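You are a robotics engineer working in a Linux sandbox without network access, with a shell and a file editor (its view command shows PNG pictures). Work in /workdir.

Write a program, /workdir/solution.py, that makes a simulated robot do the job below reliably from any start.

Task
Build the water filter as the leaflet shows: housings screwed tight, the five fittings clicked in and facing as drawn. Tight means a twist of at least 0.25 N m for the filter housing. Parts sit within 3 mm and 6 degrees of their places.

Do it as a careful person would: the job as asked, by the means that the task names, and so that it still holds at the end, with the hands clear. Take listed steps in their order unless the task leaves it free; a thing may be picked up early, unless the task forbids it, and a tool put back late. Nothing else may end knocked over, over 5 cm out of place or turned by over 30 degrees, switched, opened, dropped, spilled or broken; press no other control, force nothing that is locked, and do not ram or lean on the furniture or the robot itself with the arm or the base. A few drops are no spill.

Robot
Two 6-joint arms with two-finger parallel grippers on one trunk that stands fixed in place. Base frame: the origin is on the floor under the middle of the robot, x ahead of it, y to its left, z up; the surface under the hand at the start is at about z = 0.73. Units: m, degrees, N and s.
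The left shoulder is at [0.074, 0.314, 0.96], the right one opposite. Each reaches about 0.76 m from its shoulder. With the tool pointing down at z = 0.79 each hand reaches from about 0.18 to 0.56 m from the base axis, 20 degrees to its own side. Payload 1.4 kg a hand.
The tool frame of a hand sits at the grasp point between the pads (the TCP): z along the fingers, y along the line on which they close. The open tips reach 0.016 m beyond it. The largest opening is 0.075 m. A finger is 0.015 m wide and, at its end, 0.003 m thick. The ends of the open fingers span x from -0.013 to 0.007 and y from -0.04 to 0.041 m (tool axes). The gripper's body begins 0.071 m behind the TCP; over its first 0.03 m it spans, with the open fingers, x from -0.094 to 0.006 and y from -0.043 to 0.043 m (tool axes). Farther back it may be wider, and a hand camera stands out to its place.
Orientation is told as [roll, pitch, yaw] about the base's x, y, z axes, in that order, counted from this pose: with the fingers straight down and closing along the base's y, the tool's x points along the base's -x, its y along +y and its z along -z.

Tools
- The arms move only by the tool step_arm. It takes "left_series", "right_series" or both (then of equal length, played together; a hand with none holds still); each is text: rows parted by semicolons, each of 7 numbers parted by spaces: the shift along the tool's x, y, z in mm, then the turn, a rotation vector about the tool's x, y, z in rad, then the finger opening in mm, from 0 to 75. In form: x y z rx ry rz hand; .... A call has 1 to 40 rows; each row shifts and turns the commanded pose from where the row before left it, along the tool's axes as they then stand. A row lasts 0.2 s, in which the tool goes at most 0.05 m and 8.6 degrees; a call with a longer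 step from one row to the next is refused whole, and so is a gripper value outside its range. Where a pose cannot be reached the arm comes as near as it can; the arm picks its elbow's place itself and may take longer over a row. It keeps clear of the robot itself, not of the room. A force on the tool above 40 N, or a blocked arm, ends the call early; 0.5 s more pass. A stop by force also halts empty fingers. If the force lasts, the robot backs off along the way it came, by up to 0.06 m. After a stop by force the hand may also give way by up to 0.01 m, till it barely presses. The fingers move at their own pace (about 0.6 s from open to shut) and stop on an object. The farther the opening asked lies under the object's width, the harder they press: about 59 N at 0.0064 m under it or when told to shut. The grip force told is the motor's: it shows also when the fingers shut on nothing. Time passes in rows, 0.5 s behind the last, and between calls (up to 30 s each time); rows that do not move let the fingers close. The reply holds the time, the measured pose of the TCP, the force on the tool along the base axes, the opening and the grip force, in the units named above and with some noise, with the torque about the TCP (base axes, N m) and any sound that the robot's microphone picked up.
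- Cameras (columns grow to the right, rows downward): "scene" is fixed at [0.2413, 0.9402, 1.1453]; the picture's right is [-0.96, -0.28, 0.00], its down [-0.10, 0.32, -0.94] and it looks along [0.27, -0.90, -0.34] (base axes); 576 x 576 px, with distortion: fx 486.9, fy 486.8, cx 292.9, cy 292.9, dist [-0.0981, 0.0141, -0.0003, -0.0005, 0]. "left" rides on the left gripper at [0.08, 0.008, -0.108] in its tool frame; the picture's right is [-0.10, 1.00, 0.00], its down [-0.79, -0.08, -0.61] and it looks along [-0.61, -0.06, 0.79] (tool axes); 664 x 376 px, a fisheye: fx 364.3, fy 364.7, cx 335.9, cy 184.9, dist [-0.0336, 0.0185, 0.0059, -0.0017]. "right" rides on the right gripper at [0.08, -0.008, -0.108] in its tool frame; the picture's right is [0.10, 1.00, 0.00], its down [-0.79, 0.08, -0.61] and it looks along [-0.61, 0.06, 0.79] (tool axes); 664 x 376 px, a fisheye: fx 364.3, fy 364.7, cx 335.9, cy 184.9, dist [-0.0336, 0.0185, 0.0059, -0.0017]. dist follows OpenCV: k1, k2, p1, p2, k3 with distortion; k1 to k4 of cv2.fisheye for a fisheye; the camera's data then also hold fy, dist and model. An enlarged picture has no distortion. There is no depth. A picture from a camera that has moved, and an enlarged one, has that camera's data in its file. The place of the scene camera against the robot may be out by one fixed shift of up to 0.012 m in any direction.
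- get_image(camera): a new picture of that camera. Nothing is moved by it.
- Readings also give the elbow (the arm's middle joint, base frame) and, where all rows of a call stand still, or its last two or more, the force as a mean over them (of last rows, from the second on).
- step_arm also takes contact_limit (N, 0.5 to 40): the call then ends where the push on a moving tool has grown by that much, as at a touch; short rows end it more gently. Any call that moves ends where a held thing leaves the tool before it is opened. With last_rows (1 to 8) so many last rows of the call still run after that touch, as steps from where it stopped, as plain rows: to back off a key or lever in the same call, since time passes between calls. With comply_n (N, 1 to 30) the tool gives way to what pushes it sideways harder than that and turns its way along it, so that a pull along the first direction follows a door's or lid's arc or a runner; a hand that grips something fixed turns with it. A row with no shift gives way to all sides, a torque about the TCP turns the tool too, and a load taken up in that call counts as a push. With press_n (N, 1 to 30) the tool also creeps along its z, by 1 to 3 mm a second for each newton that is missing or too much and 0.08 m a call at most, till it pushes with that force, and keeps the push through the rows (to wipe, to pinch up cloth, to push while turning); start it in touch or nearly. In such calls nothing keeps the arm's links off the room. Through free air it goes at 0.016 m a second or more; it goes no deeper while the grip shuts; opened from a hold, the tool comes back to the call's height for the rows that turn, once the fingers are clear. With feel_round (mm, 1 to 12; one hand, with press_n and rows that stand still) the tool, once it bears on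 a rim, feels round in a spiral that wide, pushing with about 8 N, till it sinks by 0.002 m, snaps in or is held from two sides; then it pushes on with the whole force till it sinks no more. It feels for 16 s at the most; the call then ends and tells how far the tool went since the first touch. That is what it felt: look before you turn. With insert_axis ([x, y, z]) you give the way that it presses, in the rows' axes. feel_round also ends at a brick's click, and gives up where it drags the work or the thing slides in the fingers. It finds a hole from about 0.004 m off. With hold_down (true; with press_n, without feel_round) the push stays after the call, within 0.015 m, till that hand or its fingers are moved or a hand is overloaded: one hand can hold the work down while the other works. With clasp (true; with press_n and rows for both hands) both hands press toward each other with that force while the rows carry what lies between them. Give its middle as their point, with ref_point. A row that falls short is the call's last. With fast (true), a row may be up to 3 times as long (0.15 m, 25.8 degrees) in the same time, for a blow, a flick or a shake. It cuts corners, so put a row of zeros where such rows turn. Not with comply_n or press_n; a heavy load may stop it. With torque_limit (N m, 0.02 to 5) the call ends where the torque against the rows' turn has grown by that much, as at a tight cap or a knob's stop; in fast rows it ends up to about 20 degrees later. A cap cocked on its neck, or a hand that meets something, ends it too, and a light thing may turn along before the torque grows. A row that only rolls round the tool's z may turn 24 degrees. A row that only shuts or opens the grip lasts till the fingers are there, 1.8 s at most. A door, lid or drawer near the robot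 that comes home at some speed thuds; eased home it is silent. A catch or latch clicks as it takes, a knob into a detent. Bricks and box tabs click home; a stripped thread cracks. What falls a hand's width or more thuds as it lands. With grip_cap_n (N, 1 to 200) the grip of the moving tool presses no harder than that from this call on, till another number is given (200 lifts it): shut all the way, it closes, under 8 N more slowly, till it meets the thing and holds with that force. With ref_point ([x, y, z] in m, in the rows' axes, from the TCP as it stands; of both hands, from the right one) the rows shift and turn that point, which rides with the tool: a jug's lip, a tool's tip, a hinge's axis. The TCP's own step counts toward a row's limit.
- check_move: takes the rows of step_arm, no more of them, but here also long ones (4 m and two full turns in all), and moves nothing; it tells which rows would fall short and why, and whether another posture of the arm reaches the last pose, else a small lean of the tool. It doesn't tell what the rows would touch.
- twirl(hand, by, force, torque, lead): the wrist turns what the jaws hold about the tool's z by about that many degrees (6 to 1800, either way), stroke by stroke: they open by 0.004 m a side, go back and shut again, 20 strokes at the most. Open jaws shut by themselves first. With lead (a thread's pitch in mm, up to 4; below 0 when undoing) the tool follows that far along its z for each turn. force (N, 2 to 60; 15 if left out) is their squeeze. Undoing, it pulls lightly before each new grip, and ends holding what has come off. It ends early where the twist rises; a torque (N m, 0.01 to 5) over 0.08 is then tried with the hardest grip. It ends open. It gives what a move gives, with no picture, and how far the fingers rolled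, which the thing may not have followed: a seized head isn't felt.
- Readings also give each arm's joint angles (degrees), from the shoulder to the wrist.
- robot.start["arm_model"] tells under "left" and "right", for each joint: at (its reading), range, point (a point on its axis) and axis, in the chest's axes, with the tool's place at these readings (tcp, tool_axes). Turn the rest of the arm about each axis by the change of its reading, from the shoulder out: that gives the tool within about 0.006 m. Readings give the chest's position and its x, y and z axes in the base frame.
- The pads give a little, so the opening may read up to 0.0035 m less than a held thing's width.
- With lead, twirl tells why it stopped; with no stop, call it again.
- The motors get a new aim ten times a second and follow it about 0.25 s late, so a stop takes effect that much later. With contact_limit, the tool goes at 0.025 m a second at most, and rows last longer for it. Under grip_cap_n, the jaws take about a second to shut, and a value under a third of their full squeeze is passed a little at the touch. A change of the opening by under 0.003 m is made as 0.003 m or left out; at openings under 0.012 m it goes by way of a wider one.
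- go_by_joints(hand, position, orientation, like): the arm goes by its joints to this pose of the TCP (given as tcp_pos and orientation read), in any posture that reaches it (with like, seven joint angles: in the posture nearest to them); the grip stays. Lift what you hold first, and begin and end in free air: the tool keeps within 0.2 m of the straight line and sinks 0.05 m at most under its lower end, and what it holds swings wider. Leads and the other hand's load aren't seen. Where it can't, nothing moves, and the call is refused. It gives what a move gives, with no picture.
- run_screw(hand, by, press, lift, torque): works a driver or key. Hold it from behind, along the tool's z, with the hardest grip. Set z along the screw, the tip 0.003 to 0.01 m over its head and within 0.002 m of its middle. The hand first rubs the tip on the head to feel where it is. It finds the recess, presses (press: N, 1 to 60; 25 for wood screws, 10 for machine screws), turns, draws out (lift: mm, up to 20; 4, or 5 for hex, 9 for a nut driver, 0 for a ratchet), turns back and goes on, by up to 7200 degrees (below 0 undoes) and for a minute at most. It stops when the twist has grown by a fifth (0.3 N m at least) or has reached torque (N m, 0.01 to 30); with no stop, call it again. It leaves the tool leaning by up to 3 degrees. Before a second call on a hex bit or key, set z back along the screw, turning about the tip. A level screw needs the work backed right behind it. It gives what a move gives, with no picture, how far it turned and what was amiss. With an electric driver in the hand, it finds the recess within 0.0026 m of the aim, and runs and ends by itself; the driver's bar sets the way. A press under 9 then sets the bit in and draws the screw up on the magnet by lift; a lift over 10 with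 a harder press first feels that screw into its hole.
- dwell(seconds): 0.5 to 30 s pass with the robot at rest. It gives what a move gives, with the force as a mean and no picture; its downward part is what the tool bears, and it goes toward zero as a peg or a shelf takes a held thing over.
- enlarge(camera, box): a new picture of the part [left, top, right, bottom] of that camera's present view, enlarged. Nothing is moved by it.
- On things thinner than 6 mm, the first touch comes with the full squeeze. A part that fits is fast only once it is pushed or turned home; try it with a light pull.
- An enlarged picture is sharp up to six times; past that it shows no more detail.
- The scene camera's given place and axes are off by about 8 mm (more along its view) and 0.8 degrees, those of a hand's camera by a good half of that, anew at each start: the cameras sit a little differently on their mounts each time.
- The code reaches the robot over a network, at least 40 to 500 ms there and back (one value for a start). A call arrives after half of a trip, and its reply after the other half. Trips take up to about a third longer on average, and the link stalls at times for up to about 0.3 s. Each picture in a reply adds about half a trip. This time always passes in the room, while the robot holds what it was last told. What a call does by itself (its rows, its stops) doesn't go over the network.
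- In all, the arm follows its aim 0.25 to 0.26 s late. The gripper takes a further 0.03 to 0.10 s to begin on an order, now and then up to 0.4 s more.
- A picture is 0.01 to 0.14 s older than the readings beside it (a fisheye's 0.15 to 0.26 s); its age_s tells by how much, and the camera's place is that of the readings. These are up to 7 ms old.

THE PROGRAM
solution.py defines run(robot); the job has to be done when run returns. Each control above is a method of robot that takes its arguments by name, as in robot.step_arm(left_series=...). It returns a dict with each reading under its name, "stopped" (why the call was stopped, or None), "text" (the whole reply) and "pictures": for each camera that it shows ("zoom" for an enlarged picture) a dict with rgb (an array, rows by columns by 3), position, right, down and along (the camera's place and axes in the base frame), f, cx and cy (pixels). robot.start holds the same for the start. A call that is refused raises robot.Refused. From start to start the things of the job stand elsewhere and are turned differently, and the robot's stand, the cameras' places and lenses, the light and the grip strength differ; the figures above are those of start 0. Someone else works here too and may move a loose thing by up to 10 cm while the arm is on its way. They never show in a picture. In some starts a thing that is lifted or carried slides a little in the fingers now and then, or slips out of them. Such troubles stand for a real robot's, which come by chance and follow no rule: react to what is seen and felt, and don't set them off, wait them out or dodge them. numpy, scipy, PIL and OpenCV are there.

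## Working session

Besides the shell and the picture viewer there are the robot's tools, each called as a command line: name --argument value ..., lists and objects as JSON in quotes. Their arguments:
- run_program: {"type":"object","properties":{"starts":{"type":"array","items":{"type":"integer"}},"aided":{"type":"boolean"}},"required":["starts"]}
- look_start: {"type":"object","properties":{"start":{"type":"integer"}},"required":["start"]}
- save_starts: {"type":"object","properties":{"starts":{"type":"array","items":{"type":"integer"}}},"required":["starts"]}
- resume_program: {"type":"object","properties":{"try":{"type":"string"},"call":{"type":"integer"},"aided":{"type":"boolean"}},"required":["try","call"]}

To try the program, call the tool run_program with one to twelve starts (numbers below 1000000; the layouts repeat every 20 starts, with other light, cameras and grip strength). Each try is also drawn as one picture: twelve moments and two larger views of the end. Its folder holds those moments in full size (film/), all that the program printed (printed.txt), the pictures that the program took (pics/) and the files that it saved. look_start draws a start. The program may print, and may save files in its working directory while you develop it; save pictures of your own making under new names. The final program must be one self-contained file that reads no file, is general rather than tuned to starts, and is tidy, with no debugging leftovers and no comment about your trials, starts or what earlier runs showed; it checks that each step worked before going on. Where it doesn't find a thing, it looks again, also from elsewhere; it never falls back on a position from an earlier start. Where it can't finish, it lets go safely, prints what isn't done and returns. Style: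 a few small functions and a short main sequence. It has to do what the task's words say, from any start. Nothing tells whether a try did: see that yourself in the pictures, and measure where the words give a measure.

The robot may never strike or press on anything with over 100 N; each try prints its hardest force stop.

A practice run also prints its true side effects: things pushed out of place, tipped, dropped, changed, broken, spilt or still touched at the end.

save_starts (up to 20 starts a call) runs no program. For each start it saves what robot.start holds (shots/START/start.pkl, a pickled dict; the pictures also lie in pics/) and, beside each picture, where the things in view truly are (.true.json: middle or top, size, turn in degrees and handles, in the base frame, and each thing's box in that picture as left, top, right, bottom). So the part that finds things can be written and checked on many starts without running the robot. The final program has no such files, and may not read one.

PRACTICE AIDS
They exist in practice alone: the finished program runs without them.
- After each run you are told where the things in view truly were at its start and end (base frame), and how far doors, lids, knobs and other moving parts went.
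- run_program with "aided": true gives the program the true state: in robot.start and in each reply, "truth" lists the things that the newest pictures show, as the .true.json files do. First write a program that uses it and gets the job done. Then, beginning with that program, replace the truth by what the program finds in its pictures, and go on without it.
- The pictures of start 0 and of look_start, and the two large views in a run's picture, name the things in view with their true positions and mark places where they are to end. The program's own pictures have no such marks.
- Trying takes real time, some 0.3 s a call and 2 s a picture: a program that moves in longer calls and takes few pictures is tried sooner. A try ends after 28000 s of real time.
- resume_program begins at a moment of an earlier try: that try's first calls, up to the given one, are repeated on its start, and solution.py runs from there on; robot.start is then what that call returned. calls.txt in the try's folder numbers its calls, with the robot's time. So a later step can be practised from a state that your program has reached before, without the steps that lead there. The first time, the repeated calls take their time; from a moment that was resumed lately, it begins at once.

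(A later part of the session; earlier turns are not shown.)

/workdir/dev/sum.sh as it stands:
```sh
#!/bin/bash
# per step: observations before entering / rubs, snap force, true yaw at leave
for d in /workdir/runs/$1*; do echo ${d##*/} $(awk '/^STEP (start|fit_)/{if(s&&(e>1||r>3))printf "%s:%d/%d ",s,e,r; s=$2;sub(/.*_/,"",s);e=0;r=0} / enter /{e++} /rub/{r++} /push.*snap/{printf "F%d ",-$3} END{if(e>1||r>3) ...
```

```bash
cd /workdir && cat dev/e27.py dev/e22.py; cat dev/common.py dev/hooks.py | head -120; ls runs | tail -30
```

```text
def trial(robot):
    b=Bench(robot);P=known(b);parts=b.parts;b.parts=[];look_round(b,VIEWS[:3]);b.parts=parts;rng=np.random.default_rng(int(robot.start['left_tcp_pos'][0]*1e4))
    for k in range(3):b.parts.append(Part('housing ph%d'%k,HOUSING,COLLARS[k],raised(COLLARS[k],5)))
    for n,reps in(('valve',24),('drain',12),('gauge',12),('elbow',12),('tap',12)):
      try:
        p=P[n];hold=choose_hold(b,p,p.goal,35,spin_cost=15);take(b,p,hold);a=hold.arm;goal=turned_by(p.goal,hold.spin);m=mouth=raised(goal,14)
        hands=[carried_to(p,raised(mouth,z)) for z in(8,11,22)]+[carried_to(p,goal)];b.travel(a,hands[2]);arms=[a]+b.watch(p,raised(mouth,8),hands+[backed(hands[-1])]);b.observe(arms,[p])
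        H=frame(turn=(0,0,-a.side*a.joints[0]))
        def tip():return f1(carry(inverse(H),carry(p.pose,(0,0,-14))-carry(m,(0,0,-14))))
        for k in range(reps):
            v=k%4
            a.lower(carried_to(p,raised(mouth,8)),10)
            if v==0:b.observe(arms,[p])
            off=zigzag(a,(2.5,1.5,2.5,1.5)[v]);out=[];ok=0
            if v==3:a.lower(frame(off[0])@carried_to(p,raised(m,-1)),10)
            else:a.settle(frame(off[0])@carried_to(p,raised(m,2.5)),(1.3,1.3,2),8)
            out.append(tip())
            if v in(1,2):a.move(frame(off[0])@carried_to(p,raised(m,-1)),pace=2,free=False);out.append(tip())
            for f in range(0,len(off)-1,12):
                a.rub(carried_to(p,raised(m,-1.5)),m[:3,3],off[f:f+13],2.5);out.append('r'+tip());a.push(raised(a.pose,-5),m[:3,3],4)
                if height_over(p,m)<-4:ok=1+f//12;break
            print('ZZ',n,v,ok,*out);a.ease();a.move(raised(a.pose,18 if ok else 10),pace=4)
        enter(b,p,mouth,arms);p.home=raised(goal,2.5);a.push(carried_to(p,p.home),goal[:3,3],4);leave(b,p,p.home)
      except Trouble as t:print('GAVE UP',t);clear_hands(b)
    clear_hands(b)
def trial(robot):
    b=Bench(robot);P=parts_of_the_kit();search(b,list(P.values()));share_out(P.values())
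    for k in range(3):b.parts.append(Part('phantom%d'%k,HOUSING,COLLARS[k],raised(COLLARS[k],5)))
    b.parts.append(Part('phantomb',BRACE,COLLARS[1],raised(COLLARS[1],123.4)))
    for s,p in steps_of_the_leaflet(P)[-15:]:
        if p.name in('drain','gauge'):continue
        try:do(b,s,p)
        except Trouble as t:print('GAVE UP',t);clear_hands(b)
    a=b.right;b.park(b.left);a.opening=OPEN
    for x,y,z,l,h in[(-70,-30,170,5,0),(-50,-130,150,15,60),(-110,-60,100,35,20)]:
        try:b.travel(a,P['tap'].goal@hand_pose((x,y,z),l,h));b.observe([a])
        except Trouble as t:print('VIEW',x,t)
O=np.array([532.5,55,775])
def known(b):
    P=parts_of_the_kit();at={'ring':[(395,y,753) for y in(267,345,423)],'cap':[(495,y,745) for y in(265,345,425)],'housing':[(595,y,745) for y in(-155,-240,-325)]}
    for n,ps in at.items():
        for k,p in enumerate(ps):P['%s %d'%(n,k+1)].place=frame(p-O)
    for n,p in(('sediment cartridge',(595,345,745)),('carbon cartridge',(595,425,745)),('resin cartridge',(595,265,745)),('brace',(380,55,745)),('gauge',(385,-265,761)),('drain',(385,-140,761)),('valve',(385,-200,761)),('elbow',(385,-330,761)),('tap',(479,-175,761))):P[n].place=frame(p-O)
    b.parts=list(P.values());share_out(b.parts);return P
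def save(b,tag):pickle.dump(state(b),open('state_%s.pkl'%tag,'wb'))
def state(b):
    r=b.left.robot
    return dict(arms=[{k:v for k,v in a.__dict__.items() if k not in('robot','lens','reply','picture','sounds')} for a in b.arms],parts={p.name:{k:(v.name if isinstance(v,Arm) else v) for k,v in p.__dict__.items() if k not in('kind','shape')} for p in b.parts},n=r.n)
def load(b,path):
    st=pickle.load(open('/workdir/runs/'+path,'rb'));P=known(b);b.left.robot.n=st['n']
    for a,d in zip(b.arms,st['arms']):a.__dict__.update(d);a.weight=weight_levers(a.joints,a.side)
    if 'base' in st:
        for a in b.arms:a.errors=a.errors-np.r_[O,np.zeros(21)];a.adrift=False;a.placed=a is b.left
        for n,d in st['parts'].items():
            if n[:3] in('rin','cap','sed','car','res'):
                p=P[n[:-1]+' %d'%(int(n[-1])+1) if n[-1].isdigit() else n+' cartridge'];p.place=frame(-O)@d['place'] if n[:3]!='rin' else p.goal;p.spread=SEATED
        return P
    for p in b.parts:
        p.__dict__.update(st['parts'][p.name])
        if p.hand:p.hand=getattr(b,p.hand)
    return P
TN={'tap':'spout','rin':'sealing','sed':'sediment','car':'carbon','res':'resin','cap':'cap','hou':'housing','bra':'brace','gau':'gauge','dra':'drain','elb':'elbow','val':'valve'}
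def tr(b,part):return truth(b.left.robot,TN[part.name[:3]],part.pose[:3,3]+O)
def f1(v):return '['+' '.join('%.1f'%x for x in v)+']'
def pv(P):return between(np.eye(4),P)
def auto(robot):
    import glob,re
    c=[]
    for f in glob.glob('/workdir/runs/*/out.txt'):
        for tag,t in re.findall(r'STEP (\S+) call \d+ t(\d+)',open(f).read()):
            if abs(int(t)-robot.start['clock'])<2.5:
                p=f.split('/')[-2]+'/state_%s.pkl'%tag;st=pickle.load(open('/workdir/runs/'+p,'rb'))
                c.append((sum(np.abs(d['joints']-np.delete(robot.start[d['name']+'_joint angles'],2)).sum() for d in st['arms']),p,tag))
    e,p,tag=min(c);print('RESUME',p,'%.1f'%e);b=Bench(robot);P=load(b,p)
    steps=steps_of_the_leaflet(P);k=['%s_%s'%(s.__name__,q.name.replace(' ','')) for s,q in steps].index(tag)
    return b,P,steps[k:]
def carry_on(robot):
    b,P,steps=auto(robot)
    for s,p in steps[:globals().get('NSTEPS')]:
        try:do(b,s,p)
        except Trouble as t:print('GAVE UP',t);clear_hands(b)
    clear_hands(b)
# ---- development hooks
import os,pickle,time,base64,zlib,traceback
np.set_printoptions(precision=2,suppress=True,linewidth=220)
LOG=[]
class Spy:
    def __init__(s,robot):s.r=robot;s.start=dict(robot.start,pictures=robot.start.get('pictures') or pickle.load(open('/workdir/shots/7/start.pkl','rb'))['pictures']);s.Refused=robot.Refused;s.n=0;s.last=robot.start;s.truth=robot.start.get('truth')
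    def __getattr__(s,k):
        f=getattr(s.r,k)
        def g(**a):
            r=f(**a);s.n+=1;s.last=r
            if r.get('truth'):s.truth=r['truth']
            extra={k2:v for k2,v in r.items() if k2 not in('pictures','truth','text','stopped','clock','taken','stops so far') and not k2.startswith(('left_','right_','chest','left joints','right joints')) }
            if extra or r.get('stopped'):print('  #',s.n,(r.get('stopped') or '')[:70],str(extra)[:260])
            LOG.append(dict(n=s.n,call=k,args=a,r={k2:v for k2,v in r.items() if k2 not in('pictures','text')}))
            return r
        return g
def truth(robot,name,near):
    c=[t for t in robot.truth or[] if name in t['name']]
    if not c:return None
    t=min(c,key=lambda t:np.linalg.norm(np.array(t['centre'])*1000-near))
    return 'T%d,%d,%d/%s/%s'%(*(np.array(t['centre'])*1000-O).round(),t.get('yaw'),t.get('tilt'))
def snap(robot,picture,tag,sets=()):
    im=cv2.resize(np.ascontiguousarray(picture.data['rgb']),None,fx=2,fy=2,interpolation=cv2.INTER_CUBIC)
    cols=[(255,0,255),(0,255,255),(255,255,0),(255,0,0),(0,255,0)]
    for i,(e,pose) in enumerate(sets):
        for u in picture.project(carry(inverse(picture.pose)@pose,e[:,:3])):cv2.circle(im,tuple(np.round(((u+.5)*2-.5)*16).astype(int).tolist()),12,cols[i%5],-1,cv2.LINE_AA,4)
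    cv2.imwrite('v%04d_%s.jpg'%(robot.n,tag.replace(' ','_')),im[::-1,::-1,::-1],[1,88])

import builtins
_OUT=open('out.txt','w') if not os.path.exists('solution.py') or not os.path.exists('src') else None
def print(*a,**k):
    if _OUT:builtins.print(*a,file=_OUT,flush=True)
    else:builtins.print(*a,**k)
047_start5
047_start6
048_start1
048_start2
048_start23
048_start4
048_start5
048_start6
049_start2
049_start23
049_start4
049_start5
049_start6
049_start9
050_start32
050_start33
050_start34
050_start35
050_start36
050_start37
050_start38
050_start39
050_start40
050_start41
050_start42
050_start43
051_start35
051_start38
051_start39
051_start40
```

```bash
cd /workdir && grep -n -B12 -A25 "does not go over" runs/050_start43/out.txt | cut -c1-220; echo ======; grep -n -B14 -A16 "held thing left" runs/050_start33/out.txt | cut -c1-220 | head -60
```

```text
71- 117 hook_ring b0.89 [-0.3 -0.1 -0.2] ring 2 0.66 d[0.4 0.1 -0.4] at[29.3 -90.2 36.3 20.1 -4.3 -49.6] T30,-93,38/-145.0/19 w5.1
72-    ~ 119 hook_ring -40 [-7.3 -8.7 -1.4] M 0.02 w5.1
73-    ~ 120 hook_ring -40 [-7.7 -8.2 2.0] M 0.0 w5.1
74- 121 hook_ring b0.82 [0.7 0.4 -0.2] ring 2 0.73 d[-0.3 -0.0 -0.4] at[33.0 -85.4 14.2 6.1 -0.9 -51.0] T34,-87,16/-146.0/6 w5.1
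75- 123 hook_ring b0.88 [-0.1 0.2 -0.1] ring 2 0.69 d[0.3 0.2 -0.2] at[27.9 -90.3 36.7 20.3 -4.3 -49.8] T30,-93,38/-146.0/20 w5.1
76-    ~ 127 hook_ring -40 [-8.1 -11.0 -1.0] M 0.03 w5.1
77-    ~ 128 hook_ring -40 [-7.9 -10.3 1.4] M 0.0 w5.1
78- 129 hook_ring b0.84 [0.4 0.1 -0.4] ring 2 0.57 d[-0.1 -0.4 0.6] at[32.6 -88.3 12.9 4.0 1.2 -51.4] T34,-90,15/-146.0/6 w5.1
79- 131 hook_ring b0.87 [0.3 0.5 -0.6] ring 2 0.67 d[0.4 0.4 -1.1] at[27.8 -89.7 37.9 22.4 -5.0 -49.5] T30,-93,39/-146.0/22 w5.1
80-    ~ 133 hook_ring -39 [-7.6 -9.9 -2.1] M 0.04 w5.1
81-    ~ 134 hook_ring -39 [-6.2 -8.4 2.4] M -0.07 w5.1
82- 135 hook_ring b0.82 [0.3 0.4 -0.4] ring 2 0.60 d[-0.8 -0.1 -0.2] at[34.4 -86.1 14.6 5.5 -0.0 -51.0] T36,-88,16/-146.0/5 w5.1
83:Trying again: the ring 2 does not go over its collar.
84- 140 put_back b0.84 [-1.3 -1.1 -1.5] ring 2 0.67 d[2.3 1.1 -1.4] at[-145.8 368.1 3.8 3.3 2.0 -0.2] T-142,366,3/-95.0/3 w4.7
85-    ~ 144 sink 11 [2.5 2.2 6.5] M 0.07 w4.7
86-    push 146 -4 [2.3 3.0 4.1 0.7 -0.9 0.1]
87-    push 148 -8 [2.4 2.1 4.3 0.6 -0.7 -0.1]
88- 152 leave b0.89 [-0.8 0.3 -0.2] ring 2 0.49 d[0.6 0.6 -0.6] at[-138.0 369.5 -21.9 -0.0 0.2 -0.0] T-132,369,-20/-95.0/0 w18.7
89-HOLD ring 2 left z 18 lean 36 head 10 spin -50 mark -18.0
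90- 162 seize b0.89 [-0.5 -0.7 0.1] ring 2 0.57 d[1.3 0.8 -0.6] at[-136.8 370.3 -22.6 0.0 0.4 -0.0] T-132,369,-20/-95.0/0 w17.9
91- 169 take b0.90 [-0.7 -0.7 -0.7] ring 2 0.45 d[-1.8 0.6 3.1] at[-134.7 371.9 19.2 -0.2 0.2 0.2] T-134,371,25/-96.0/0 w5.1
92- 171 hook_ring b0.93 [-0.5 -0.7 0.2] ring 2 0.40 d[-0.3 0.0 0.5] at[31.0 -93.0 32.3 19.8 -5.0 -50.1] T30,-95,39/-148.0/20 w5.1
93-    ~ 178 hook_ring -40 [-3.7 -7.3 0.6] M 0.1 w5.1
94-    ~ 179 hook_ring -40 [-5.3 -7.2 1.5] M -0.02 w5.1
95- 180 hook_ring b0.86 [0.4 0.5 -0.0] ring 2 0.47 d[0.4 -0.2 1.2] at[35.2 -84.7 8.7 7.6 -0.3 -51.2] T34,-85,16/-148.0/7 w5.1
96- 185 leave b0.93 [-0.5 1.0 -1.0] ring 2 0.75 d[0.0 0.0 -0.0] at[34.5 -85.0 -0.0 -0.0 -0.0 0.0] T34,-85,2/-148.0/0 w19.1
97-    rub 188 [-6.0 2.5 5.9 0.9 1.5 -0.1]
98- 192 press_ring b0.93 [0.6 0.4 0.3] w49.9
99-    down 1.00 T34,-85,2/-148.0/0
100-STEP fit_on_peg_sedimentcartridge call 193 t453 cpu112
101-HOLD sediment cartridge left z 64 lean 40 head 10 spin -30 mark -0.5
102- 195 seize b0.99 [0.1 0.2 -0.2] sediment  0.80 d[0.1 -0.3 0.3] at[63.0 290.4 -30.0 -0.0 0.0 0.0] T62,290,21/-90.0/0 w53.8
103- 203 take b1.00 [0.0 -1.4 -0.1] sediment  0.84 d[-1.0 0.5 -0.9] at[56.0 290.1 4.1 0.3 -0.2 -0.1] T56,289,54/-90.0/1 w32.8
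104- 205 bring b0.96 [0.6 1.3 0.4] sediment  0.78 d[-0.0 -0.0 -0.3] at[33.9 86.9 45.6 0.1 -0.1 -29.9] T36,86,96/-120.0/2 w32.8
105- 207 enter b0.95 [-0.3 -0.7 -0.4] sediment  0.79 d[-0.1 -0.0 0.1] at[35.3 84.5 31.7 -0.3 0.1 -30.1] T36,84,82/-120.0/2 w32.8
106-    rub 212 [-1.5 1.2 0.2 0.4 0.1 0.1]
107- 216 enter b0.94 [-0.2 -1.0 0.0] sediment  0.78 d[-0.2 0.0 0.3] at[35.4 84.7 32.7 -0.1 -0.2 -29.9] T36,84,83/-120.0/2 w32.8
108-    rub 220 [-0.6 0.1 -2.3 0.6 -0.2 -0.2]
======
39- 55 leave b0.92 [0.3 0.2 -0.1] ring 3 0.65 d[-0.0 0.0 -0.0] at[34.5 85.0 -0.0 -0.0 -0.0 0.0] T34,85,2/-120.0/0 w18.7
40-    rub 60 [-8.8 2.1 6.2 0.7 1.9 0.2]
41- 63 press_ring b0.89 [-0.3 -0.3 0.1] w50.8
42-    down 1.00 T34,85,2/-120.0/0
43-STEP fit_ring_ring1 call 64 t156 cpu110
44-HOLD ring 1 left z 18 lean 32 head -0 spin -30 mark -17.2
45- 66 seize b0.88 [-1.1 -0.9 -1.1] ring 1 0.76 d[0.8 -0.0 1.1] at[-137.4 290.3 -22.3 0.0 -0.5 -0.0] T-138,290,-20/-90.0/0 w17.6
46- 75 take b0.88 [-1.0 -0.2 -0.6] ring 1 0.80 d[-0.6 0.5 -1.7] at[-136.1 292.2 22.9 1.2 0.1 0.1] T-134,291,24/-90.0/1 w4.3
47- 77 hook_ring b0.88 [-0.3 -1.6 -0.6] ring 1 0.71 d[0.1 -0.0 -0.1] at[32.0 -6.9 43.0 19.1 -5.7 -29.7] T32,-9,44/-119.0/20 w4.3
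48-    ~ 82 hook_ring -30 [-5.0 -9.0 -1.0] M 0.08 w4.3
49-    ~ 83 hook_ring -30 [-5.8 -8.0 0.5] M 0.01 w4.0
50- 84 hook_ring b0.82 [0.8 0.9 -0.2] ring 1 0.58 d[0.5 0.1 0.7] at[33.9 1.3 12.4 8.2 -2.0 -30.7] T34,0,14/-120.0/8 w4.0
51- 88 leave b0.90 [0.3 0.3 0.2] ring 1 0.34 d[0.0 0.0 -0.0] at[34.5 0.0 -0.0 -0.0 -0.0 -0.0] T34,0,2/-120.0/0 w19.1
52-    rub 91 [-10.6 6.4 3.1 1.2 2.5 -0.0]
53:  # 92 stopped in row 3 (left hand): the held thing left the tool; the comman {'stopped in row 3 (left hand)': 'the held thing left the tool; the commanded pose is now the measured one'}
54:Trying again: the left arm was held up (stopped in row 3 (left hand): the held thing left the tool; the commanded pose is now the measured one).
55-HOLD ring 1 left z 18 lean 36 head -10 spin -20 mark -26.6
56-    rub 105 [-8.3 2.9 5.5 1.1 1.9 -0.0]
57- 109 press_ring b0.89 [0.4 -0.0 -0.2] w50.4
58-    down 1.00 T34,0,2/-120.0/0
59-STEP fit_ring_ring2 call 110 t263 cpu115
60-HOLD ring 2 left z 18 lean 36 head 10 spin -50 mark -19.5
61- 112 seize b0.89 [-1.3 0.0 -1.4] ring 2 0.76 d[-0.1 -0.1 0.5] at[-138.8 368.9 -22.0 0.1 -0.2 -0.0] T-138,368,-20/-90.0/0 w18.4
62- 119 take b0.86 [-0.6 1.1 -0.3] ring 2 0.66 d[0.1 0.9 -2.6] at[-138.3 370.1 24.4 -0.3 -0.6 0.0] T-136,369,26/-93.0/1 w4.7
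63- 121 hook_ring b0.80 [-0.1 -0.6 -0.1] ring 2 0.72 d[0.3 0.0 -0.4] at[28.5 -93.3 41.4 19.2 -5.8 -49.9] T28,-95,43/-144.0/19 w4.7
64-    ~ 124 hook_ring -40 [-6.2 -10.4 0.0] M 0.02 w4.7
65-    ~ 125 hook_ring -40 [-5.6 -8.7 1.9] M -0.03 w4.7
66- 126 hook_ring b0.80 [0.3 0.0 -0.2] ring 2 0.53 d[-0.7 -0.4 0.2] at[35.1 -87.3 14.4 4.3 -0.8 -50.5] T36,-88,17/-144.0/5 w4.7
67- 128 hook_ring b0.83 [-1.0 -1.5 -0.1] ring 2 0.67 d[0.3 0.3 -0.6] at[28.9 -89.8 34.8 20.4 -4.3 -49.5] T30,-92,37/-144.0/20 w4.7
68-    ~ 130 hook_ring -40 [-6.1 -9.3 0.5] M 0.06 w4.7
69-    ~ 131 hook_ring -40 [-6.6 -6.9 0.5] M -0.06 w4.7
70- 132 hook_ring b0.79 [0.9 0.5 0.4] ring 2 0.56 d[-0.3 -0.2 -0.0] at[34.5 -84.4 13.3 5.3 -1.2 -50.7] T34,-85,15/-144.0/6 w4.7
```

```bash
cd /workdir && dev/sum.sh 050 100; grep -h ZZ runs/051*/out.txt | awk '{k=$2" "$3; n[k]++; c[k" "$4]++} END{for(k in n) print k, n[k], "fail",c[k" 0"]+0, "1:",c[k" 1"]+0,"2:",c[k" 2"]+0,"3:",c[k" 3"]+0}' | sort; grep -h "ZZ.* 3 [0-9] " runs/051*/out.txt | awk '$4!=1' | cut -c1-200
```

```text
050_start32 sedimentcartridge:2/3 cap2:2/2 cap1:2/2 cap3:2/2 housing3:2/3 housing1:2/4 housing2:2/2 F28 valve:2/3 F24 gauge:2/3 F24 F24 tap:2/2 F28 END t2418 cpu215
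Trying again: the cap 2 is not where it was.
050_start33 sedimentcartridge:2/2 carboncartridge:2/2 cap2:2/2 cap3:2/2 housing1:2/2 housing3:2/4 drain:2/2 F24 F28 gauge:2/3 F24 F24 tap:2/3 F28 END t2329 cpu223
  # 92 stopped in row 3 (left hand): the held thing left the tool; the comman {'stopped in row 3 (le
Trying again: the left arm was held up (stopped in row 3 (left hand): the held thing left the tool; 
Trying again: the cap 3 is not where it was.
050_start34 sedimentcartridge:2/2 carboncartridge:2/3 cap1:2/2 cap3:2/2 housing2:2/4 drain:2/2 F28 valve:2/3 F24 gauge:2/4 F24 F24 tap:2/3 F28 END t2275 cpu210
Trying again: the cap 1 is not where it was.
050_start35 sedimentcartridge:2/3 cap3:2/2 drain:2/2 F32 valve:2/2 F28 gauge:2/2 F24 elbow:2/4 F24 F28 END t2608 cpu298
Trying again: the drain is not in the fingers.
Trying again: the valve is not in the fingers.
Trying again: the gauge is not in the fingers.
Trying again: the tap is not where it was.
050_start36 sedimentcartridge:2/3 carboncartridge:2/2 resincartridge:2/3 cap2:2/2 cap3:2/2 housing2:2/2 housing1:2/2 drain:2/3 F24 valve:2/2 F32 gauge:2/2 F24 elbow:2/2 F24 tap:2/3 F24 F24 END t2501 cpu211
Trying again: no free way for the left hand.
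050_start37 sedimentcartridge:2/2 carboncartridge:2/2 cap2:3/5 cap3:2/2 F24 valve:2/2 F28 gauge:2/2 F24 elbow:2/2 F24 F24 END t2470 cpu218
050_start38 sedimentcartridge:2/2 cap3:2/2 housing1:2/2 housing3:2/2 drain:2/2 F24 valve:2/2 F32 gauge:2/3 F24 elbow:2/4 F24 tap:2/4 F32 END t2710 cpu413
050_start39 sedimentcartridge:2/3 carboncartridge:2/2 resincartridge:2/2 cap3:2/2 cap1:2/2 cap2:2/2 housing2:2/2 housing1:2/2 housing3:2/2 drain:2/2 F28 valve:6/16 F28 gauge:2/2 F24 F24 tap:2/3 F24 END t2454 cpu206
050_start40 sedimentcartridge:2/2 carboncartridge:2/3 cap2:2/2 cap1:2/2 cap3:2/2 housing2:2/2 housing3:2/2 drain:2/3 F28 valve:18/68 END t2838 cpu309
Trying again: the valve does not go in.
Trying again: the valve is not in the fingers.
Trying again: the valve is not in the fingers.
Given up: the valve is not in the fingers. Not fitted: valve, gauge, elbow, tap.
050_start41 carboncartridge:2/2 cap1:2/2 housing3:2/2 drain:2/2 F24 F24 gauge:2/2 F24 F24 tap:2/2 F28 END t2157 cpu375
050_start42 cap1:2/2 cap3:2/2 housing2:2/2 housing1:2/2 housing3:2/2 drain:2/2 valve:2/2 F28 gauge:2/2 F24 elbow:2/2 F24 tap:2/3 F28 END t2438 cpu204
  # 770 stopped in row 12 (right hand): the arm was blocked (hand on something {'stopped in row 12 (
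Trying again: the right arm was held up (row 1 (row 1: the arm can't take that pose from this postur
050_start43 sedimentcartridge:2/2 housing3:2/2 drain:2/2 valve:2/3 F28 gauge:2/2 F24 F24 tap:2/3 F28 END t2472 cpu212
Trying again: the ring 2 does not go over its collar.
Trying again: the cap 1 is not where it was.
  # 856 stopped in row 12 (right hand): the arm was blocked (hand on something {'stopped in row 12 (
Trying again: the right arm was held up (row 1 (row 1: the arm can't take that pose from this postur
drain 0 12 fail 1 1: 7 2: 4 3: 0
drain 1 12 fail 3 1: 8 2: 1 3: 0
drain 2 12 fail 0 1: 3 2: 5 3: 4
drain 3 12 fail 2 1: 9 2: 1 3: 0
elbow 0 12 fail 1 1: 8 2: 2 3: 1
elbow 1 12 fail 2 1: 5 2: 5 3: 0
elbow 2 12 fail 4 1: 2 2: 5 3: 1
elbow 3 12 fail 4 1: 7 2: 1 3: 0
gauge 0 12 fail 0 1: 8 2: 3 3: 1
gauge 1 12 fail 0 1: 12 2: 0 3: 0
gauge 2 12 fail 0 1: 12 2: 0 3: 0
gauge 3 12 fail 0 1: 12 2: 0 3: 0
tap 0 6 fail 0 1: 0 2: 6 3: 0
tap 1 6 fail 3 1: 2 2: 1 3: 0
tap 2 6 fail 3 1: 2 2: 1 3: 0
tap 3 6 fail 2 1: 2 2: 2 3: 0
valve 0 24 fail 8 1: 8 2: 6 3: 2
valve 1 24 fail 6 1: 16 2: 2 3: 0
valve 2 24 fail 8 1: 8 2: 5 3: 3
valve 3 24 fail 4 1: 19 2: 1 3: 0
ZZ valve 3 0 [2.7 -0.5 1.0] r[3.1 0.1 0.4] r[2.2 -1.3 0.3]
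ZZ valve 3 0 [2.7 0.5 0.5] r[2.7 -0.4 0.5] r[2.4 -0.5 0.1]
ZZ valve 3 0 [3.6 2.7 0.4] r[2.2 -0.4 0.4] r[2.2 -1.1 0.1]
ZZ drain 3 2 [2.8 -0.7 0.1] r[2.2 0.6 -0.3] r[-0.4 1.9 -2.5]
ZZ elbow 3 0 [2.0 1.2 0.4] r[2.0 0.1 0.8] r[-0.7 2.5 -0.8]
ZZ tap 3 0 [3.7 -0.4 1.5] r[4.3 1.2 0.6] r[4.5 1.5 0.7]
ZZ tap 3 0 [4.5 0.2 1.0] r[4.6 0.5 0.5] r[4.1 1.3 0.9]
ZZ drain 3 0 [3.7 1.8 0.3] r[2.4 -1.6 0.3] r[0.4 -0.4 0.3]
ZZ elbow 3 2 [0.7 2.9 0.4] r[-1.7 3.9 0.2] r[-1.2 3.8 -6.1]
ZZ elbow 3 0 [3.3 -0.9 0.5] r[2.7 -0.3 0.6] r[-0.9 2.0 -0.3]
ZZ tap 3 2 [4.0 -1.4 1.0] r[3.4 0.7 1.1] r[0.3 -0.6 -0.7]
ZZ tap 3 2 [3.3 0.3 0.8] r[3.5 0.1 0.5] r[2.4 -0.6 0.4]
ZZ valve 3 0 [3.4 -0.9 0.6] r[3.8 0.7 0.5] r[2.6 0.1 0.4]
ZZ valve 3 2 [3.6 -0.8 1.0] r[3.2 0.3 0.4] r[0.1 2.2 -1.2]
ZZ drain 3 0 [4.4 0.9 0.3] r[3.8 1.0 0.1] r[0.1 1.0 -1.8]
ZZ elbow 3 0 [3.9 0.0 1.2] r[2.8 -0.1 1.1] r[1.9 0.3 1.5]
ZZ elbow 3 0 [2.8 0.4 0.7] r[2.7 1.1 1.0] r[2.0 1.0 0.7]
```

```bash
cd /workdir && for n in valve drain gauge elbow tap; do echo $n; grep -h "ZZ $n 3 " runs/051*/out.txt | awk '{print $4,$5,$6,$7}' | tr '\n' ';'; echo; done; grep -n -A40 "STEP start_fitting_valve" runs/050_start40/out.txt | cut -c1-200 | head -50;  grep -n -B6 -A30 "the valve does not go in" runs/050_start40/out.txt | cut -c1-200
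```

```text
valve
1 [0.8 -0.4 4.4];1 [2.3 1.6 -0.0];0 [2.7 -0.5 1.0];0 [2.7 0.5 0.5];0 [3.6 2.7 0.4];1 [3.1 0.4 0.6];1 [2.8 1.0 0.7];1 [1.1 -2.7 1.6];1 [2.3 0.6 0.6];1 [1.0 1.9 -0.4];1 [1.5 0.4 -0.8];1 [2.4 -0.7 1.7];1 [2.5 0.3 0.4];1 [2.0 -0.6 -0.1];1 [2.1 -0.1 0.2];1 [2.5 1.1 0.3];1 [0.8 -0.8 -0.8];1 [1.3 -2.4 -0.5];1 [3.2 1.6 0.0];1 [1.8 -0.8 0.4];0 [3.4 -0.9 0.6];1 [2.4 0.7 -0.0];2 [3.6 -0.8 1.0];1 [1.5 1.0 1.6];
drain
2 [2.8 -0.7 0.1];1 [2.2 0.1 -0.6];1 [3.2 0.3 0.1];0 [3.7 1.8 0.3];1 [2.6 0.2 0.4];1 [1.7 -0.4 -0.2];1 [0.8 1.6 -0.5];1 [0.4 1.3 -0.7];1 [1.5 -0.9 0.1];0 [4.4 0.9 0.3];1 [2.0 4.4 -0.1];1 [3.6 -0.7 0.1];
gauge
1 [-0.5 -1.2 -1.6];1 [1.3 1.0 -1.4];1 [2.3 1.3 0.1];1 [2.0 2.2 -1.1];1 [2.2 1.2 -0.9];1 [1.4 1.2 -0.8];1 [0.6 2.8 -2.0];1 [1.4 1.5 -0.8];1 [1.0 -0.7 -1.1];1 [1.6 -0.2 -0.1];1 [0.1 -0.4 -0.8];1 [1.1 -1.8 -1.4];
elbow
0 [2.0 1.2 0.4];1 [1.9 -0.5 0.4];1 [1.8 0.6 1.2];2 [0.7 2.9 0.4];1 [1.7 -1.3 2.0];1 [1.5 0.7 1.8];1 [0.6 1.5 0.1];0 [3.3 -0.9 0.5];1 [4.1 1.6 1.0];1 [1.5 1.4 1.3];0 [3.9 0.0 1.2];0 [2.8 0.4 0.7];
tap
1 [0.8 -0.1 -0.9];0 [3.7 -0.4 1.5];0 [4.5 0.2 1.0];1 [3.1 1.3 1.2];2 [4.0 -1.4 1.0];2 [3.3 0.3 0.8];
288:STEP start_fitting_valve call 774 t1748 cpu171
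289-HOLD valve right z 24 lean 35 head -0 spin 0 mark -7.3
290- 777 seize b0.99 [-0.3 1.2 -0.1] valve 0.94 d[2.0 -1.0 0.6] at[-145.3 -255.8 -13.8 -0.1 0.1 0.4]  w56.6
291- 786 take b0.98 [0.2 0.0 -0.2] valve 0.76 d[-1.8 0.1 1.0] at[-138.7 -253.8 27.6 0.4 -3.9 0.3]  w37.2
292-  eye [-105.2 149.7 72.7]
293- 790 bring b0.89 [0.8 -0.7 -0.0] [-1.4 -0.5 -0.6] valve 0.77 d[0.5 -0.0 -0.7] at[-51.0 -61.5 42.0 -0.4 -0.6 0.1]  w37.2
294- 793 enter b0.89 [-1.0 0.4 -0.4] [-0.0 -0.0 0.1] valve 0.79 d[0.2 0.1 -0.4] at[-47.2 -59.9 26.2 -0.2 -0.4 -0.2]  w37.2
295-    rub 798 [-5.6 -0.8 2.1 0.1 0.9 0.3]
296-    push 800 -4 [0.1 1.5 5.0 0.0 -0.4 0.1]
297- 805 enter b0.90 [1.2 -2.3 -0.2] [-0.1 -0.0 0.1] valve 0.78 d[-0.3 0.0 0.3] at[-44.4 -59.7 22.1 0.1 -0.4 -0.3]  w37.2
298-    rub 807 [-3.3 2.4 1.9 0.1 0.8 0.2]
299-    push 809 -4 [-0.7 0.1 4.9 -0.1 0.0 0.1]
300-    rub 810 [-2.0 -1.0 1.5 -0.2 0.1 0.2]
301-    push 812 -4 [-0.4 -0.1 5.0 -0.3 -0.2 -0.1]
302-    rub 813 [-2.6 -1.1 1.4 0.1 -0.2 -0.3]
303-    push 815 -4 [-0.3 -0.2 5.1 -0.3 -0.1 -0.0]
304- 820 enter b0.84 [0.1 -0.1 -0.0] [-0.0 -0.0 0.1] valve 0.82 d[-0.0 0.1 0.0] at[-46.6 -60.0 22.0 -0.2 -0.0 -0.2]  w37.2
305-    rub 825 [-0.8 3.3 1.9 0.3 0.1 0.0]
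306-    push 827 -4 [0.1 -0.9 4.9 -0.2 0.0 -0.1]
307-    rub 828 [-0.7 1.3 1.2 0.3 -0.1 -0.1]
308-    push 830 -4 [-0.2 0.3 5.2 -0.1 -0.1 0.1]
309-    rub 831 [-0.9 1.7 1.5 0.6 -0.4 0.2]
310-    push 833 -4 [-0.2 -1.0 5.0 -0.3 -0.1 -0.1]
311- 838 enter b0.76 [0.3 -0.6 -0.4] [0.0 -0.0 0.0] valve 0.78 d[-0.1 -0.1 0.3] at[-46.3 -61.1 19.7 -0.5 0.3 -0.4]  w37.2
312-    rub 842 [-0.6 -0.7 1.3 -0.2 0.8 -0.1]
313-    push 844 -4 [-0.9 0.9 5.5 -0.2 -0.2 0.2]
314-    rub 845 [-2.2 0.6 1.0 -0.2 0.3 0.2]
315-    push 847 -4 [-0.3 -0.3 5.3 -0.2 -0.1 0.1]
316-    rub 848 [-2.1 0.1 1.3 0.2 0.1 -0.0]
317-    push 850 -4 [-0.3 -1.3 5.1 -0.4 0.0 0.0]
318-    rub 851 [-2.8 -0.5 1.0 0.3 -0.1 -0.2]
319-    push 853 -4 [-0.2 -0.5 5.3 -0.2 -0.1 0.0]
320- 858 enter b0.90 [-0.9 0.7 -0.3] [-0.3 -0.3 1.1] valve 0.76 d[0.2 -0.0 -0.4] at[-47.5 -61.0 20.7 -0.3 0.4 -0.2]  w37.2
321-    rub 860 [-1.7 0.5 1.2 -0.2 0.3 0.2]
322-    push 862 -4 [1.6 1.4 6.0 0.1 -0.5 0.0]
323-    rub 863 [-2.6 1.8 1.2 0.3 0.1 0.1]
324-    push 865 -4 [0.2 1.4 5.3 0.0 -0.3 0.2]
325-    rub 866 [-1.1 0.6 1.0 0.5 -0.3 -0.2]
326-    push 868 -4 [0.4 0.5 5.4 -0.1 -0.3 0.0]
327- 873 enter b0.90 [1.3 -2.1 -0.1] [0.1 -0.0 0.1] valve 0.75 d[0.0 0.1 -0.1] at[-43.8 -59.6 22.4 0.1 -0.2 -0.3]  w37.2
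328-    rub 877 [0.3 -0.4 1.5 -0.2 0.4 -0.3]
365-    rub 948 [-4.2 1.1 2.1 0.2 0.1 -0.2]
366-    push 950 -4 [0.3 -0.8 5.0 -0.2 0.0 -0.1]
367-    rub 951 [-4.2 -0.5 2.3 0.2 0.3 -0.0]
368-    push 953 -4 [-0.2 -0.8 4.8 -0.1 -0.1 -0.1]
369-    rub 954 [-5.2 -1.5 1.8 0.7 0.2 -0.0]
370-    push 956 -4 [-0.2 0.3 6.1 -0.2 -0.1 -0.1]
371:Trying again: the valve does not go in.
372- 966 put_back b0.98 [-0.1 0.5 -0.3] valve 0.84 d[-0.6 -0.1 0.9] at[-142.2 -252.9 9.5 0.3 -0.4 0.4]  w37.2
373- 968 enter b0.99 [0.4 -0.2 0.2] valve 0.81 d[-0.3 0.2 0.3] at[-145.7 -256.8 5.5 0.2 0.2 0.2]  w37.2
374-    rub 972 [-3.6 1.6 1.5 0.3 0.4 0.3]
375-    push 974 -4 [3.0 0.7 5.8 -0.0 -0.9 -0.2]
376- 978 enter b0.99 [-0.1 0.4 -0.3] valve 0.83 d[-0.1 0.1 0.1] at[-146.4 -256.0 7.7 -0.0 0.2 0.8]  w37.2
377-    rub 981 [-1.3 0.6 0.9 0.1 0.5 -0.2]
378-    push 983 -4 [0.7 -0.2 4.9 -0.1 -0.3 0.0]
379-    rub 984 [-1.0 1.7 0.8 0.5 -0.1 -0.2]
380-    push 986 -4 [2.2 0.3 4.7 0.1 -0.5 0.0]
381-    rub 987 [-0.4 1.2 0.7 0.6 -0.4 -0.2]
382-    push 989 -4 [1.9 -0.3 5.3 0.0 -0.4 -0.1]
383- 993 enter b0.98 [0.4 0.1 0.2] valve 0.82 d[0.0 -0.0 -0.1] at[-145.3 -257.2 7.1 0.2 0.3 0.5]  w37.2
384-    rub 995 [-1.5 0.4 1.1 -0.2 0.3 -0.3]
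385-    push 997 -4 [1.0 0.1 5.1 -0.3 -0.4 0.0]
386-    rub 998 [-1.1 0.8 0.8 0.3 -0.3 -0.1]
387-    push 1000 -4 [1.4 -0.1 5.6 -0.1 -0.4 0.1]
388-    rub 1001 [-0.7 1.3 0.8 0.4 -0.5 -0.2]
389-    push 1003 -4 [3.2 1.4 6.1 0.0 -0.9 0.1]
390- 1007 enter b0.98 [-0.4 0.8 -0.3] valve 0.83 d[-0.0 0.1 0.1] at[-145.5 -256.1 7.8 0.2 0.5 0.4]  w37.2
391-    rub 1009 [-1.0 2.4 0.8 -0.0 0.5 -0.0]
392-    push 1011 -4 [0.6 -0.6 4.8 -0.1 -0.3 -0.0]
393-    rub 1012 [-0.4 1.8 0.6 0.3 0.0 -0.2]
394-    push 1015 -4 [2.5 1.9 5.9 -0.0 -0.8 0.1]
395-    rub 1016 [-0.7 2.3 0.8 0.5 -0.4 -0.1]
396-    push 1019 -4 [3.7 1.6 6.0 0.0 -1.2 0.0]
397-    rub 1020 [-2.6 2.2 0.6 0.5 -0.8 0.1]
398-    push 1022 -4 [1.9 0.2 5.3 -0.2 -0.6 -0.1]
399- 1026 enter b0.98 [0.2 -0.6 -0.1] valve 0.80 d[0.0 -0.1 -0.1] at[-147.0 -257.1 6.6 0.0 0.2 0.2]  w37.2
400-    rub 1028 [-0.9 1.1 0.5 0.1 -0.1 -0.1]
401-    push 1031 -4 [1.1 -1.2 5.2 -0.1 -0.3 -0.0]
```

```bash
cd /workdir && cat runs/04[4-9]*/out.txt runs/05*/out.txt | grep " seize " | awk '{for(i=1;i<=NF;i++) if($i ~ /^d\[/){s=$(i-1); n=$7; break}; print n, s}' | sort -k1,1 -k2,2n | awk '{a[$1]=a[$1]" "$2; c[$1]++} END{for(k in a) print k, c[k], substr(a[k],1,110)}'; grep " seize " runs/050_start35/out.txt | tail -n 16 | cut -c1-170
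```

```text
sediment 21  0.60 0.65 0.67 0.67 0.71 0.72 0.73 0.73 0.74 0.74 0.76 0.76 0.76 0.77 0.77 0.77 0.80 0.80 0.83 0.86 0.89
gauge 27  0.41 0.56 0.67 0.70 0.72 0.74 0.75 0.75 0.77 0.78 0.78 0.78 0.80 0.81 0.81 0.82 0.82 0.82 0.82 0.82 0.82 0.83
drain 34  0.59 0.81 0.81 0.82 0.85 0.85 0.85 0.86 0.86 0.86 0.86 0.87 0.87 0.87 0.87 0.89 0.89 0.89 0.90 0.90 0.90 0.90
cap 70  0.06 0.08 0.09 0.17 0.18 0.25 0.33 0.89 0.90 0.92 0.92 0.92 0.92 0.92 0.92 0.93 0.93 0.93 0.93 0.93 0.93 0.93
ring 129  0.00 0.25 0.56 0.57 0.57 0.69 0.70 0.71 0.71 0.74 0.74 0.74 0.75 0.75 0.75 0.75 0.75 0.76 0.76 0.76 0.76 0.76
brace 21  0.81 0.94 0.96 0.96 0.97 0.97 0.98 0.98 0.98 0.98 0.99 0.99 0.99 1.00 1.00 1.00 1.00 1.00 1.00 1.00 1.00
tap 111  0.24 0.35 0.36 0.39 0.42 0.45 0.45 0.46 0.46 0.46 0.46 0.49 0.52 0.53 0.55 0.56 0.56 0.57 0.58 0.58 0.59 0.59
resin 21  0.70 0.72 0.72 0.73 0.73 0.75 0.76 0.76 0.76 0.76 0.77 0.77 0.77 0.78 0.78 0.78 0.80 0.80 0.80 0.82 0.83
carbon 21  0.72 0.73 0.74 0.75 0.76 0.77 0.77 0.78 0.78 0.79 0.79 0.79 0.80 0.81 0.81 0.81 0.83 0.85 0.85 0.85 0.86
elbow 90  0.35 0.46 0.49 0.51 0.53 0.54 0.54 0.56 0.56 0.57 0.58 0.58 0.63 0.64 0.64 0.65 0.65 0.65 0.66 0.66 0.66 0.67
valve 31  0.43 0.45 0.48 0.49 0.50 0.85 0.87 0.88 0.89 0.91 0.92 0.92 0.92 0.93 0.93 0.93 0.93 0.93 0.94 0.94 0.94 0.94
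housing 64  0.68 0.70 0.70 0.71 0.72 0.72 0.73 0.73 0.73 0.73 0.73 0.74 0.74 0.74 0.74 0.74 0.75 0.75 0.75 0.76 0.76 0.76
 291 seize b0.33 [2.0 -1.4 -1.3] housing 3 0.76 d[0.3 2.3 1.0] at[63.3 -378.8 -29.4 0.0 0.5 -0.0] T62,-380,36/-90.0/0 w75.0
 460 seize b0.00 [-2.3 4.1 -0.6] housing 1 0.85 d[-7.6 -8.5 0.0] at[54.6 -218.9 -30.0 -0.0 0.6 -0.0] T62,-210,36/-90.0/0 w74.4
 592 seize b0.82 [3.2 -1.8 1.2] housing 2 0.77 d[7.2 0.1 1.8] at[69.7 -295.7 -28.5 -0.4 0.5 -0.0] T62,-295,36/-90.0/0 w74.8
 714 seize b0.77 [1.9 -0.7 -2.1] brace 0.81 d[5.0 3.8 -0.6] at[-147.8 3.9 -29.6 -0.1 -0.1 2.6] T-152,0,-24/-90.0/0 w47.5
 742 seize b1.00 [0.6 0.4 -0.6] drain 0.59 d[-2.1 0.4 -0.4] at[-149.6 -194.5 -13.6 -0.1 0.1 -0.0] T-148,-195,-12/-90.0/0 w41.8
 778 seize b0.99 [1.3 0.8 -0.2] drain 0.87 d[0.4 -0.3 -0.1] at[-130.6 -200.1 -14.2 -0.2 0.1 -0.0] T-146,-196,-12/-105.0/0 w42.1
 828 seize b0.96 [-0.4 0.6 -0.5] valve 0.43 d[0.4 0.3 0.1] at[-147.0 -254.8 -13.4 -0.1 0.1 0.2]  w57.0
 862 seize b0.94 [-0.6 0.6 -0.9] valve 0.96 d[-0.1 -0.3 0.6] at[-128.6 -258.9 -14.0 -0.0 0.3 2.2]  w56.7
 908 seize b0.00 [0.0 0.0 0.0] gauge 0.41 d[0.0 0.0 0.0] at[-147.0 -320.6 -13.9 0.2 0.1 0.0] T-148,-320,-9/-90.0/0 w56.7
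 952 seize b0.88 [-2.1 0.1 -1.8] gauge 0.56 d[-0.9 1.9 0.1] at[-125.8 -321.3 -14.6 0.0 0.3 0.0] T-146,-319,-9/-89.0/0 w57.3
 998 seize b0.88 [-1.7 0.4 -1.4] elbow 0.46 d[7.4 8.5 0.1] at[-139.9 -378.1 -14.1 -0.2 -0.0 1.5] T-148,-375,-5/-90.0/0 w39.8
 1058 seize b0.90 [1.1 -0.6 -0.2] elbow 0.80 d[0.2 -0.0 0.9] at[-45.4 122.0 1.5 -0.2 -0.8 -7.1] T-42,131,10/-101.0/0 w58.9
 1074 seize b0.99 [-0.3 0.7 -0.9] tap 0.35 d[0.2 -0.1 -0.2] at[-52.0 -230.1 -13.3 1.8 -0.3 -0.4]  w30.7
 1104 seize b1.00 [-0.3 0.3 -0.6] tap 0.64 d[1.5 -0.7 0.2] at[-34.4 -230.1 -13.7 2.2 0.3 -15.8]  w31.6
 1146 seize b0.89 [-0.1 -1.8 0.3] tap 0.75 d[0.0 0.1 -0.3] at[-45.4 -121.8 -0.3 1.7 0.1 0.0]  w56.9
 1164 seize b0.89 [0.2 -0.5 -0.4] tap 0.75 d[-0.1 -0.0 0.2] at[-45.3 -122.0 -0.4 0.2 -0.8 1.5]  w56.3
```

```bash
cd /workdir && grep -h -E " (take|bring|enter|click_in|put_back) " runs/04[4-9]*/out.txt runs/05*/out.txt -H | awk '{for(i=1;i<=NF;i++) if($i ~ /^d\[/){a=$i;b=$(i+1);c=$(i+2);sub(/d\[/,"",a);sub(/\]/,"",c); m=sqrt(a*a+b*b+c*c); if(m>6.5) print; break}}' | cut -c1-230
```

```text
runs/044_start2/out.txt: 549 enter b0.88 [0.6 -1.2 -0.3] [-0.0 -0.0 0.0] tap 0.76 d[38.3 -1.0 28.1] at[-43.0 -122.0 -24.4 -1.5 -1.1 -0.9]  w10.8
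runs/044_start2/out.txt: 579 put_back b0.88 [-0.9 0.7 0.1] tap 0.59 d[19.1 -4.3 14.7] at[-49.5 -127.7 1.9 -2.0 1.6 -0.8]  w10.8
runs/044_start2/out.txt: 581 enter b0.80 [-0.7 1.0 -0.2] tap 0.46 d[-3.9 3.3 4.8] at[-38.7 -121.3 24.8 1.3 -2.0 -0.1]  w10.8
runs/045_start20/out.txt: 297 take b0.00 [0.0 0.0 -0.0] housing 2 0.87 d[5.3 -0.2 -11.7] at[42.6 -378.5 -1.6 -0.2 4.1 0.0] T56,-378,65/-90.0/2 w52.8
runs/045_start21/out.txt: 1263 enter b0.85 [0.1 -0.8 -0.4] elbow 0.52 d[2.4 -0.3 -6.1] at[-145.9 -391.7 9.0 1.3 0.6 -3.0] T-152,-385,15/-90.0/1 w18.7
runs/045_start24/out.txt: 907 bring b0.89 [-0.8 1.0 -0.7] [-0.9 0.8 0.9] elbow 0.74 d[1.8 -0.4 -6.7] at[-45.3 113.5 44.5 0.4 -0.8 -17.4] T-42,122,52/-109.0/2 w18.7
runs/045_start30/out.txt: 167 take b0.00 [0.0 -0.0 -0.0] carbon ca 0.67 d[7.4 -0.1 6.6] at[55.4 369.3 -8.7 0.2 0.2 0.1] T56,367,42/-89.0/1 w33.2
runs/045_start31/out.txt: 912 enter b0.90 [1.0 -2.1 -0.6] [-0.5 -0.4 0.7] elbow 0.65 d[3.7 -0.1 -9.1] at[-48.9 114.2 26.4 0.1 -0.7 -16.5] T-46,122,35/-107.0/4 w18.6
runs/048_start1/out.txt: 206 bring b0.84 [-1.5 -5.3 -1.7] [-0.2 0.8 -0.7] elbow 0.57 d[-5.0 1.2 5.3] at[-46.2 121.0 30.4 -0.5 0.9 -26.4] T-42,130,41/-114.0/4 w18.5
runs/049_start6/out.txt: 368 enter b0.84 [-2.5 1.9 -1.3] [0.2 0.0 0.2] elbow 0.65 d[3.3 -0.1 -6.6] at[-50.2 114.5 24.3 0.3 -0.8 -26.4] T-46,123,33/-117.0/2 w18.8
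runs/050_start33/out.txt: 872 bring b0.96 [0.4 0.3 0.5] [-0.7 0.5 -0.4] elbow 0.72 d[3.9 -0.4 -9.8] at[-52.0 113.0 42.3 -0.7 0.4 -17.2] T-48,123,51/-109.0/4 w18.7
runs/050_start35/out.txt: 727 enter b0.98 [0.0 1.5 -0.9] [0.2 0.2 0.0] brace 0.73 d[-7.7 -0.2 8.8] at[34.6 -11.7 140.9 0.4 -7.7 -0.3] T26,-17,147/-93.0/9 0.71 0.85 0.97 w26.8
runs/051_start40/out.txt: 903 take b1.00 [0.6 -1.8 -0.3] tap 0.63 d[34.4 -2.2 26.5] at[-52.6 -234.4 -18.3 -2.0 -1.0 -2.7]  w10.9
```

```bash
cd /workdir && grep -B6 -A8 "903 take" runs/051_start40/out.txt | cut -c1-200; echo; grep -B8 -A14 " 549 enter" runs/044_start2/out.txt | cut -c1-200; ls runs/051_start40/v09*; ls runs/044_start2/v054*; grep -l "does not come up" runs/*/out.txt
```

```text
    rub 880 [-0.5 0.6 0.7 0.1 0.1 -0.1]
    push 882 -4 [-0.2 -0.2 -2.8 -0.3 0.1 -0.1]
    push 885 -4 [-0.4 0.1 2.2 -0.1 -0.1 -0.1]
 889 leave b0.93 [1.1 -0.9 0.5] elbow 0.71 d[-0.1 -0.1 -1.8] at[-45.6 121.9 0.7 0.9 -0.2 -8.9] T-44,132,10/-98.0/0 w33.7
HOLD tap right z 42 lean 55 head -20 spin 0 mark -10.2
 892 seize b0.98 [-0.5 2.4 0.1] tap 0.64 d[3.5 -1.6 0.1] at[-50.0 -231.6 -13.9 0.8 -0.1 -0.9]  w30.7
 903 take b1.00 [0.6 -1.8 -0.3] tap 0.63 d[34.4 -2.2 26.5] at[-52.6 -234.4 -18.3 -2.0 -1.0 -2.7]  w10.9
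GAVE UP the tap does not come up
    ~ 908 sink -19 [-0.8 -1.3 0.1] M -0.07 w10.9
 912 leave b1.00 [-0.5 1.0 -0.2] tap 0.27 d[-0.2 0.0 0.2] at[-49.1 -228.6 -13.7 0.0 -0.0 -0.2]  w25.9
END t1968 cpu78

 528 enter b0.87 [0.7 -1.2 -0.2] [-0.0 -0.1 0.0] tap 0.70 d[0.0 -0.5 0.4] at[-45.2 -122.8 21.8 -0.3 0.9 -2.8]  w10.8
    rub 531 [0.7 -0.5 0.3 0.3 0.0 -0.4]
    rub 532 [0.7 -1.1 0.0 0.5 -0.4 -0.7]
    rub 533 [0.4 -1.4 -0.1 0.9 -0.5 -0.8]
 539 enter b0.87 [0.4 -0.4 -0.0] [-0.0 -0.0 0.0] tap 0.74 d[-0.4 0.2 0.6] at[-46.5 -123.2 21.0 -0.2 -1.0 2.7]  w10.8
    rub 542 [1.0 0.4 0.7 0.3 -0.1 -0.2]
    rub 543 [1.6 -1.1 -0.4 0.5 -0.5 -0.6]
    rub 544 [1.0 -1.9 -0.3 0.7 -0.9 -0.7]
 549 enter b0.88 [0.6 -1.2 -0.3] [-0.0 -0.0 0.0] tap 0.76 d[38.3 -1.0 28.1] at[-43.0 -122.0 -24.4 -1.5 -1.1 -0.9]  w10.8
    rub 552 [-10.8 2.7 -10.7 -0.3 2.7 0.9]
    push 555 -4 [-4.3 -1.5 -6.1 -0.8 1.4 0.5] 
STEP click_in_tap call 556 t1214 cpu56
    push 558 -10 [-5.2 -2.1 -10.0 -1.1 1.6 0.6] 
    push 561 -24 [-5.9 -4.2 -11.3 -1.1 2.1 0.7] 
    push 563 -28 [-5.4 -5.3 -10.2 -1.2 1.9 0.2] 
    push 565 -32 [-5.3 -4.0 -10.5 -1.2 2.0 0.3] 
    push 567 -36 [-3.5 -4.2 -10.8 -0.9 1.9 0.3] 
    push 569 -38 [-5.1 -2.5 -9.1 -1.0 1.9 0.4] 
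    push 572 -38 [-4.9 -6.1 -12.2 -1.4 2.1 0.0] 
Trying again: the tap does not click in.
 579 put_back b0.88 [-0.9 0.7 0.1] tap 0.59 d[19.1 -4.3 14.7] at[-49.5 -127.7 1.9 -2.0 1.6 -0.8]  w10.8
 581 enter b0.80 [-0.7 1.0 -0.2] tap 0.46 d[-3.9 3.3 4.8] at[-38.7 -121.3 24.8 1.3 -2.0 -0.1]  w10.8
    rub 583 [-14.2 -2.1 -8.6 -0.8 3.6 1.2]
runs/051_start40/v0903_tap_take_r.jpg
runs/051_start40/v0912_tap_leave_r.jpg
runs/044_start2/v0549_tap_enter_l.jpg
runs/044_start2/v0549_tap_enter_r.jpg
runs/049_start2/out.txt
runs/051_start38/out.txt
runs/051_start40/out.txt
```

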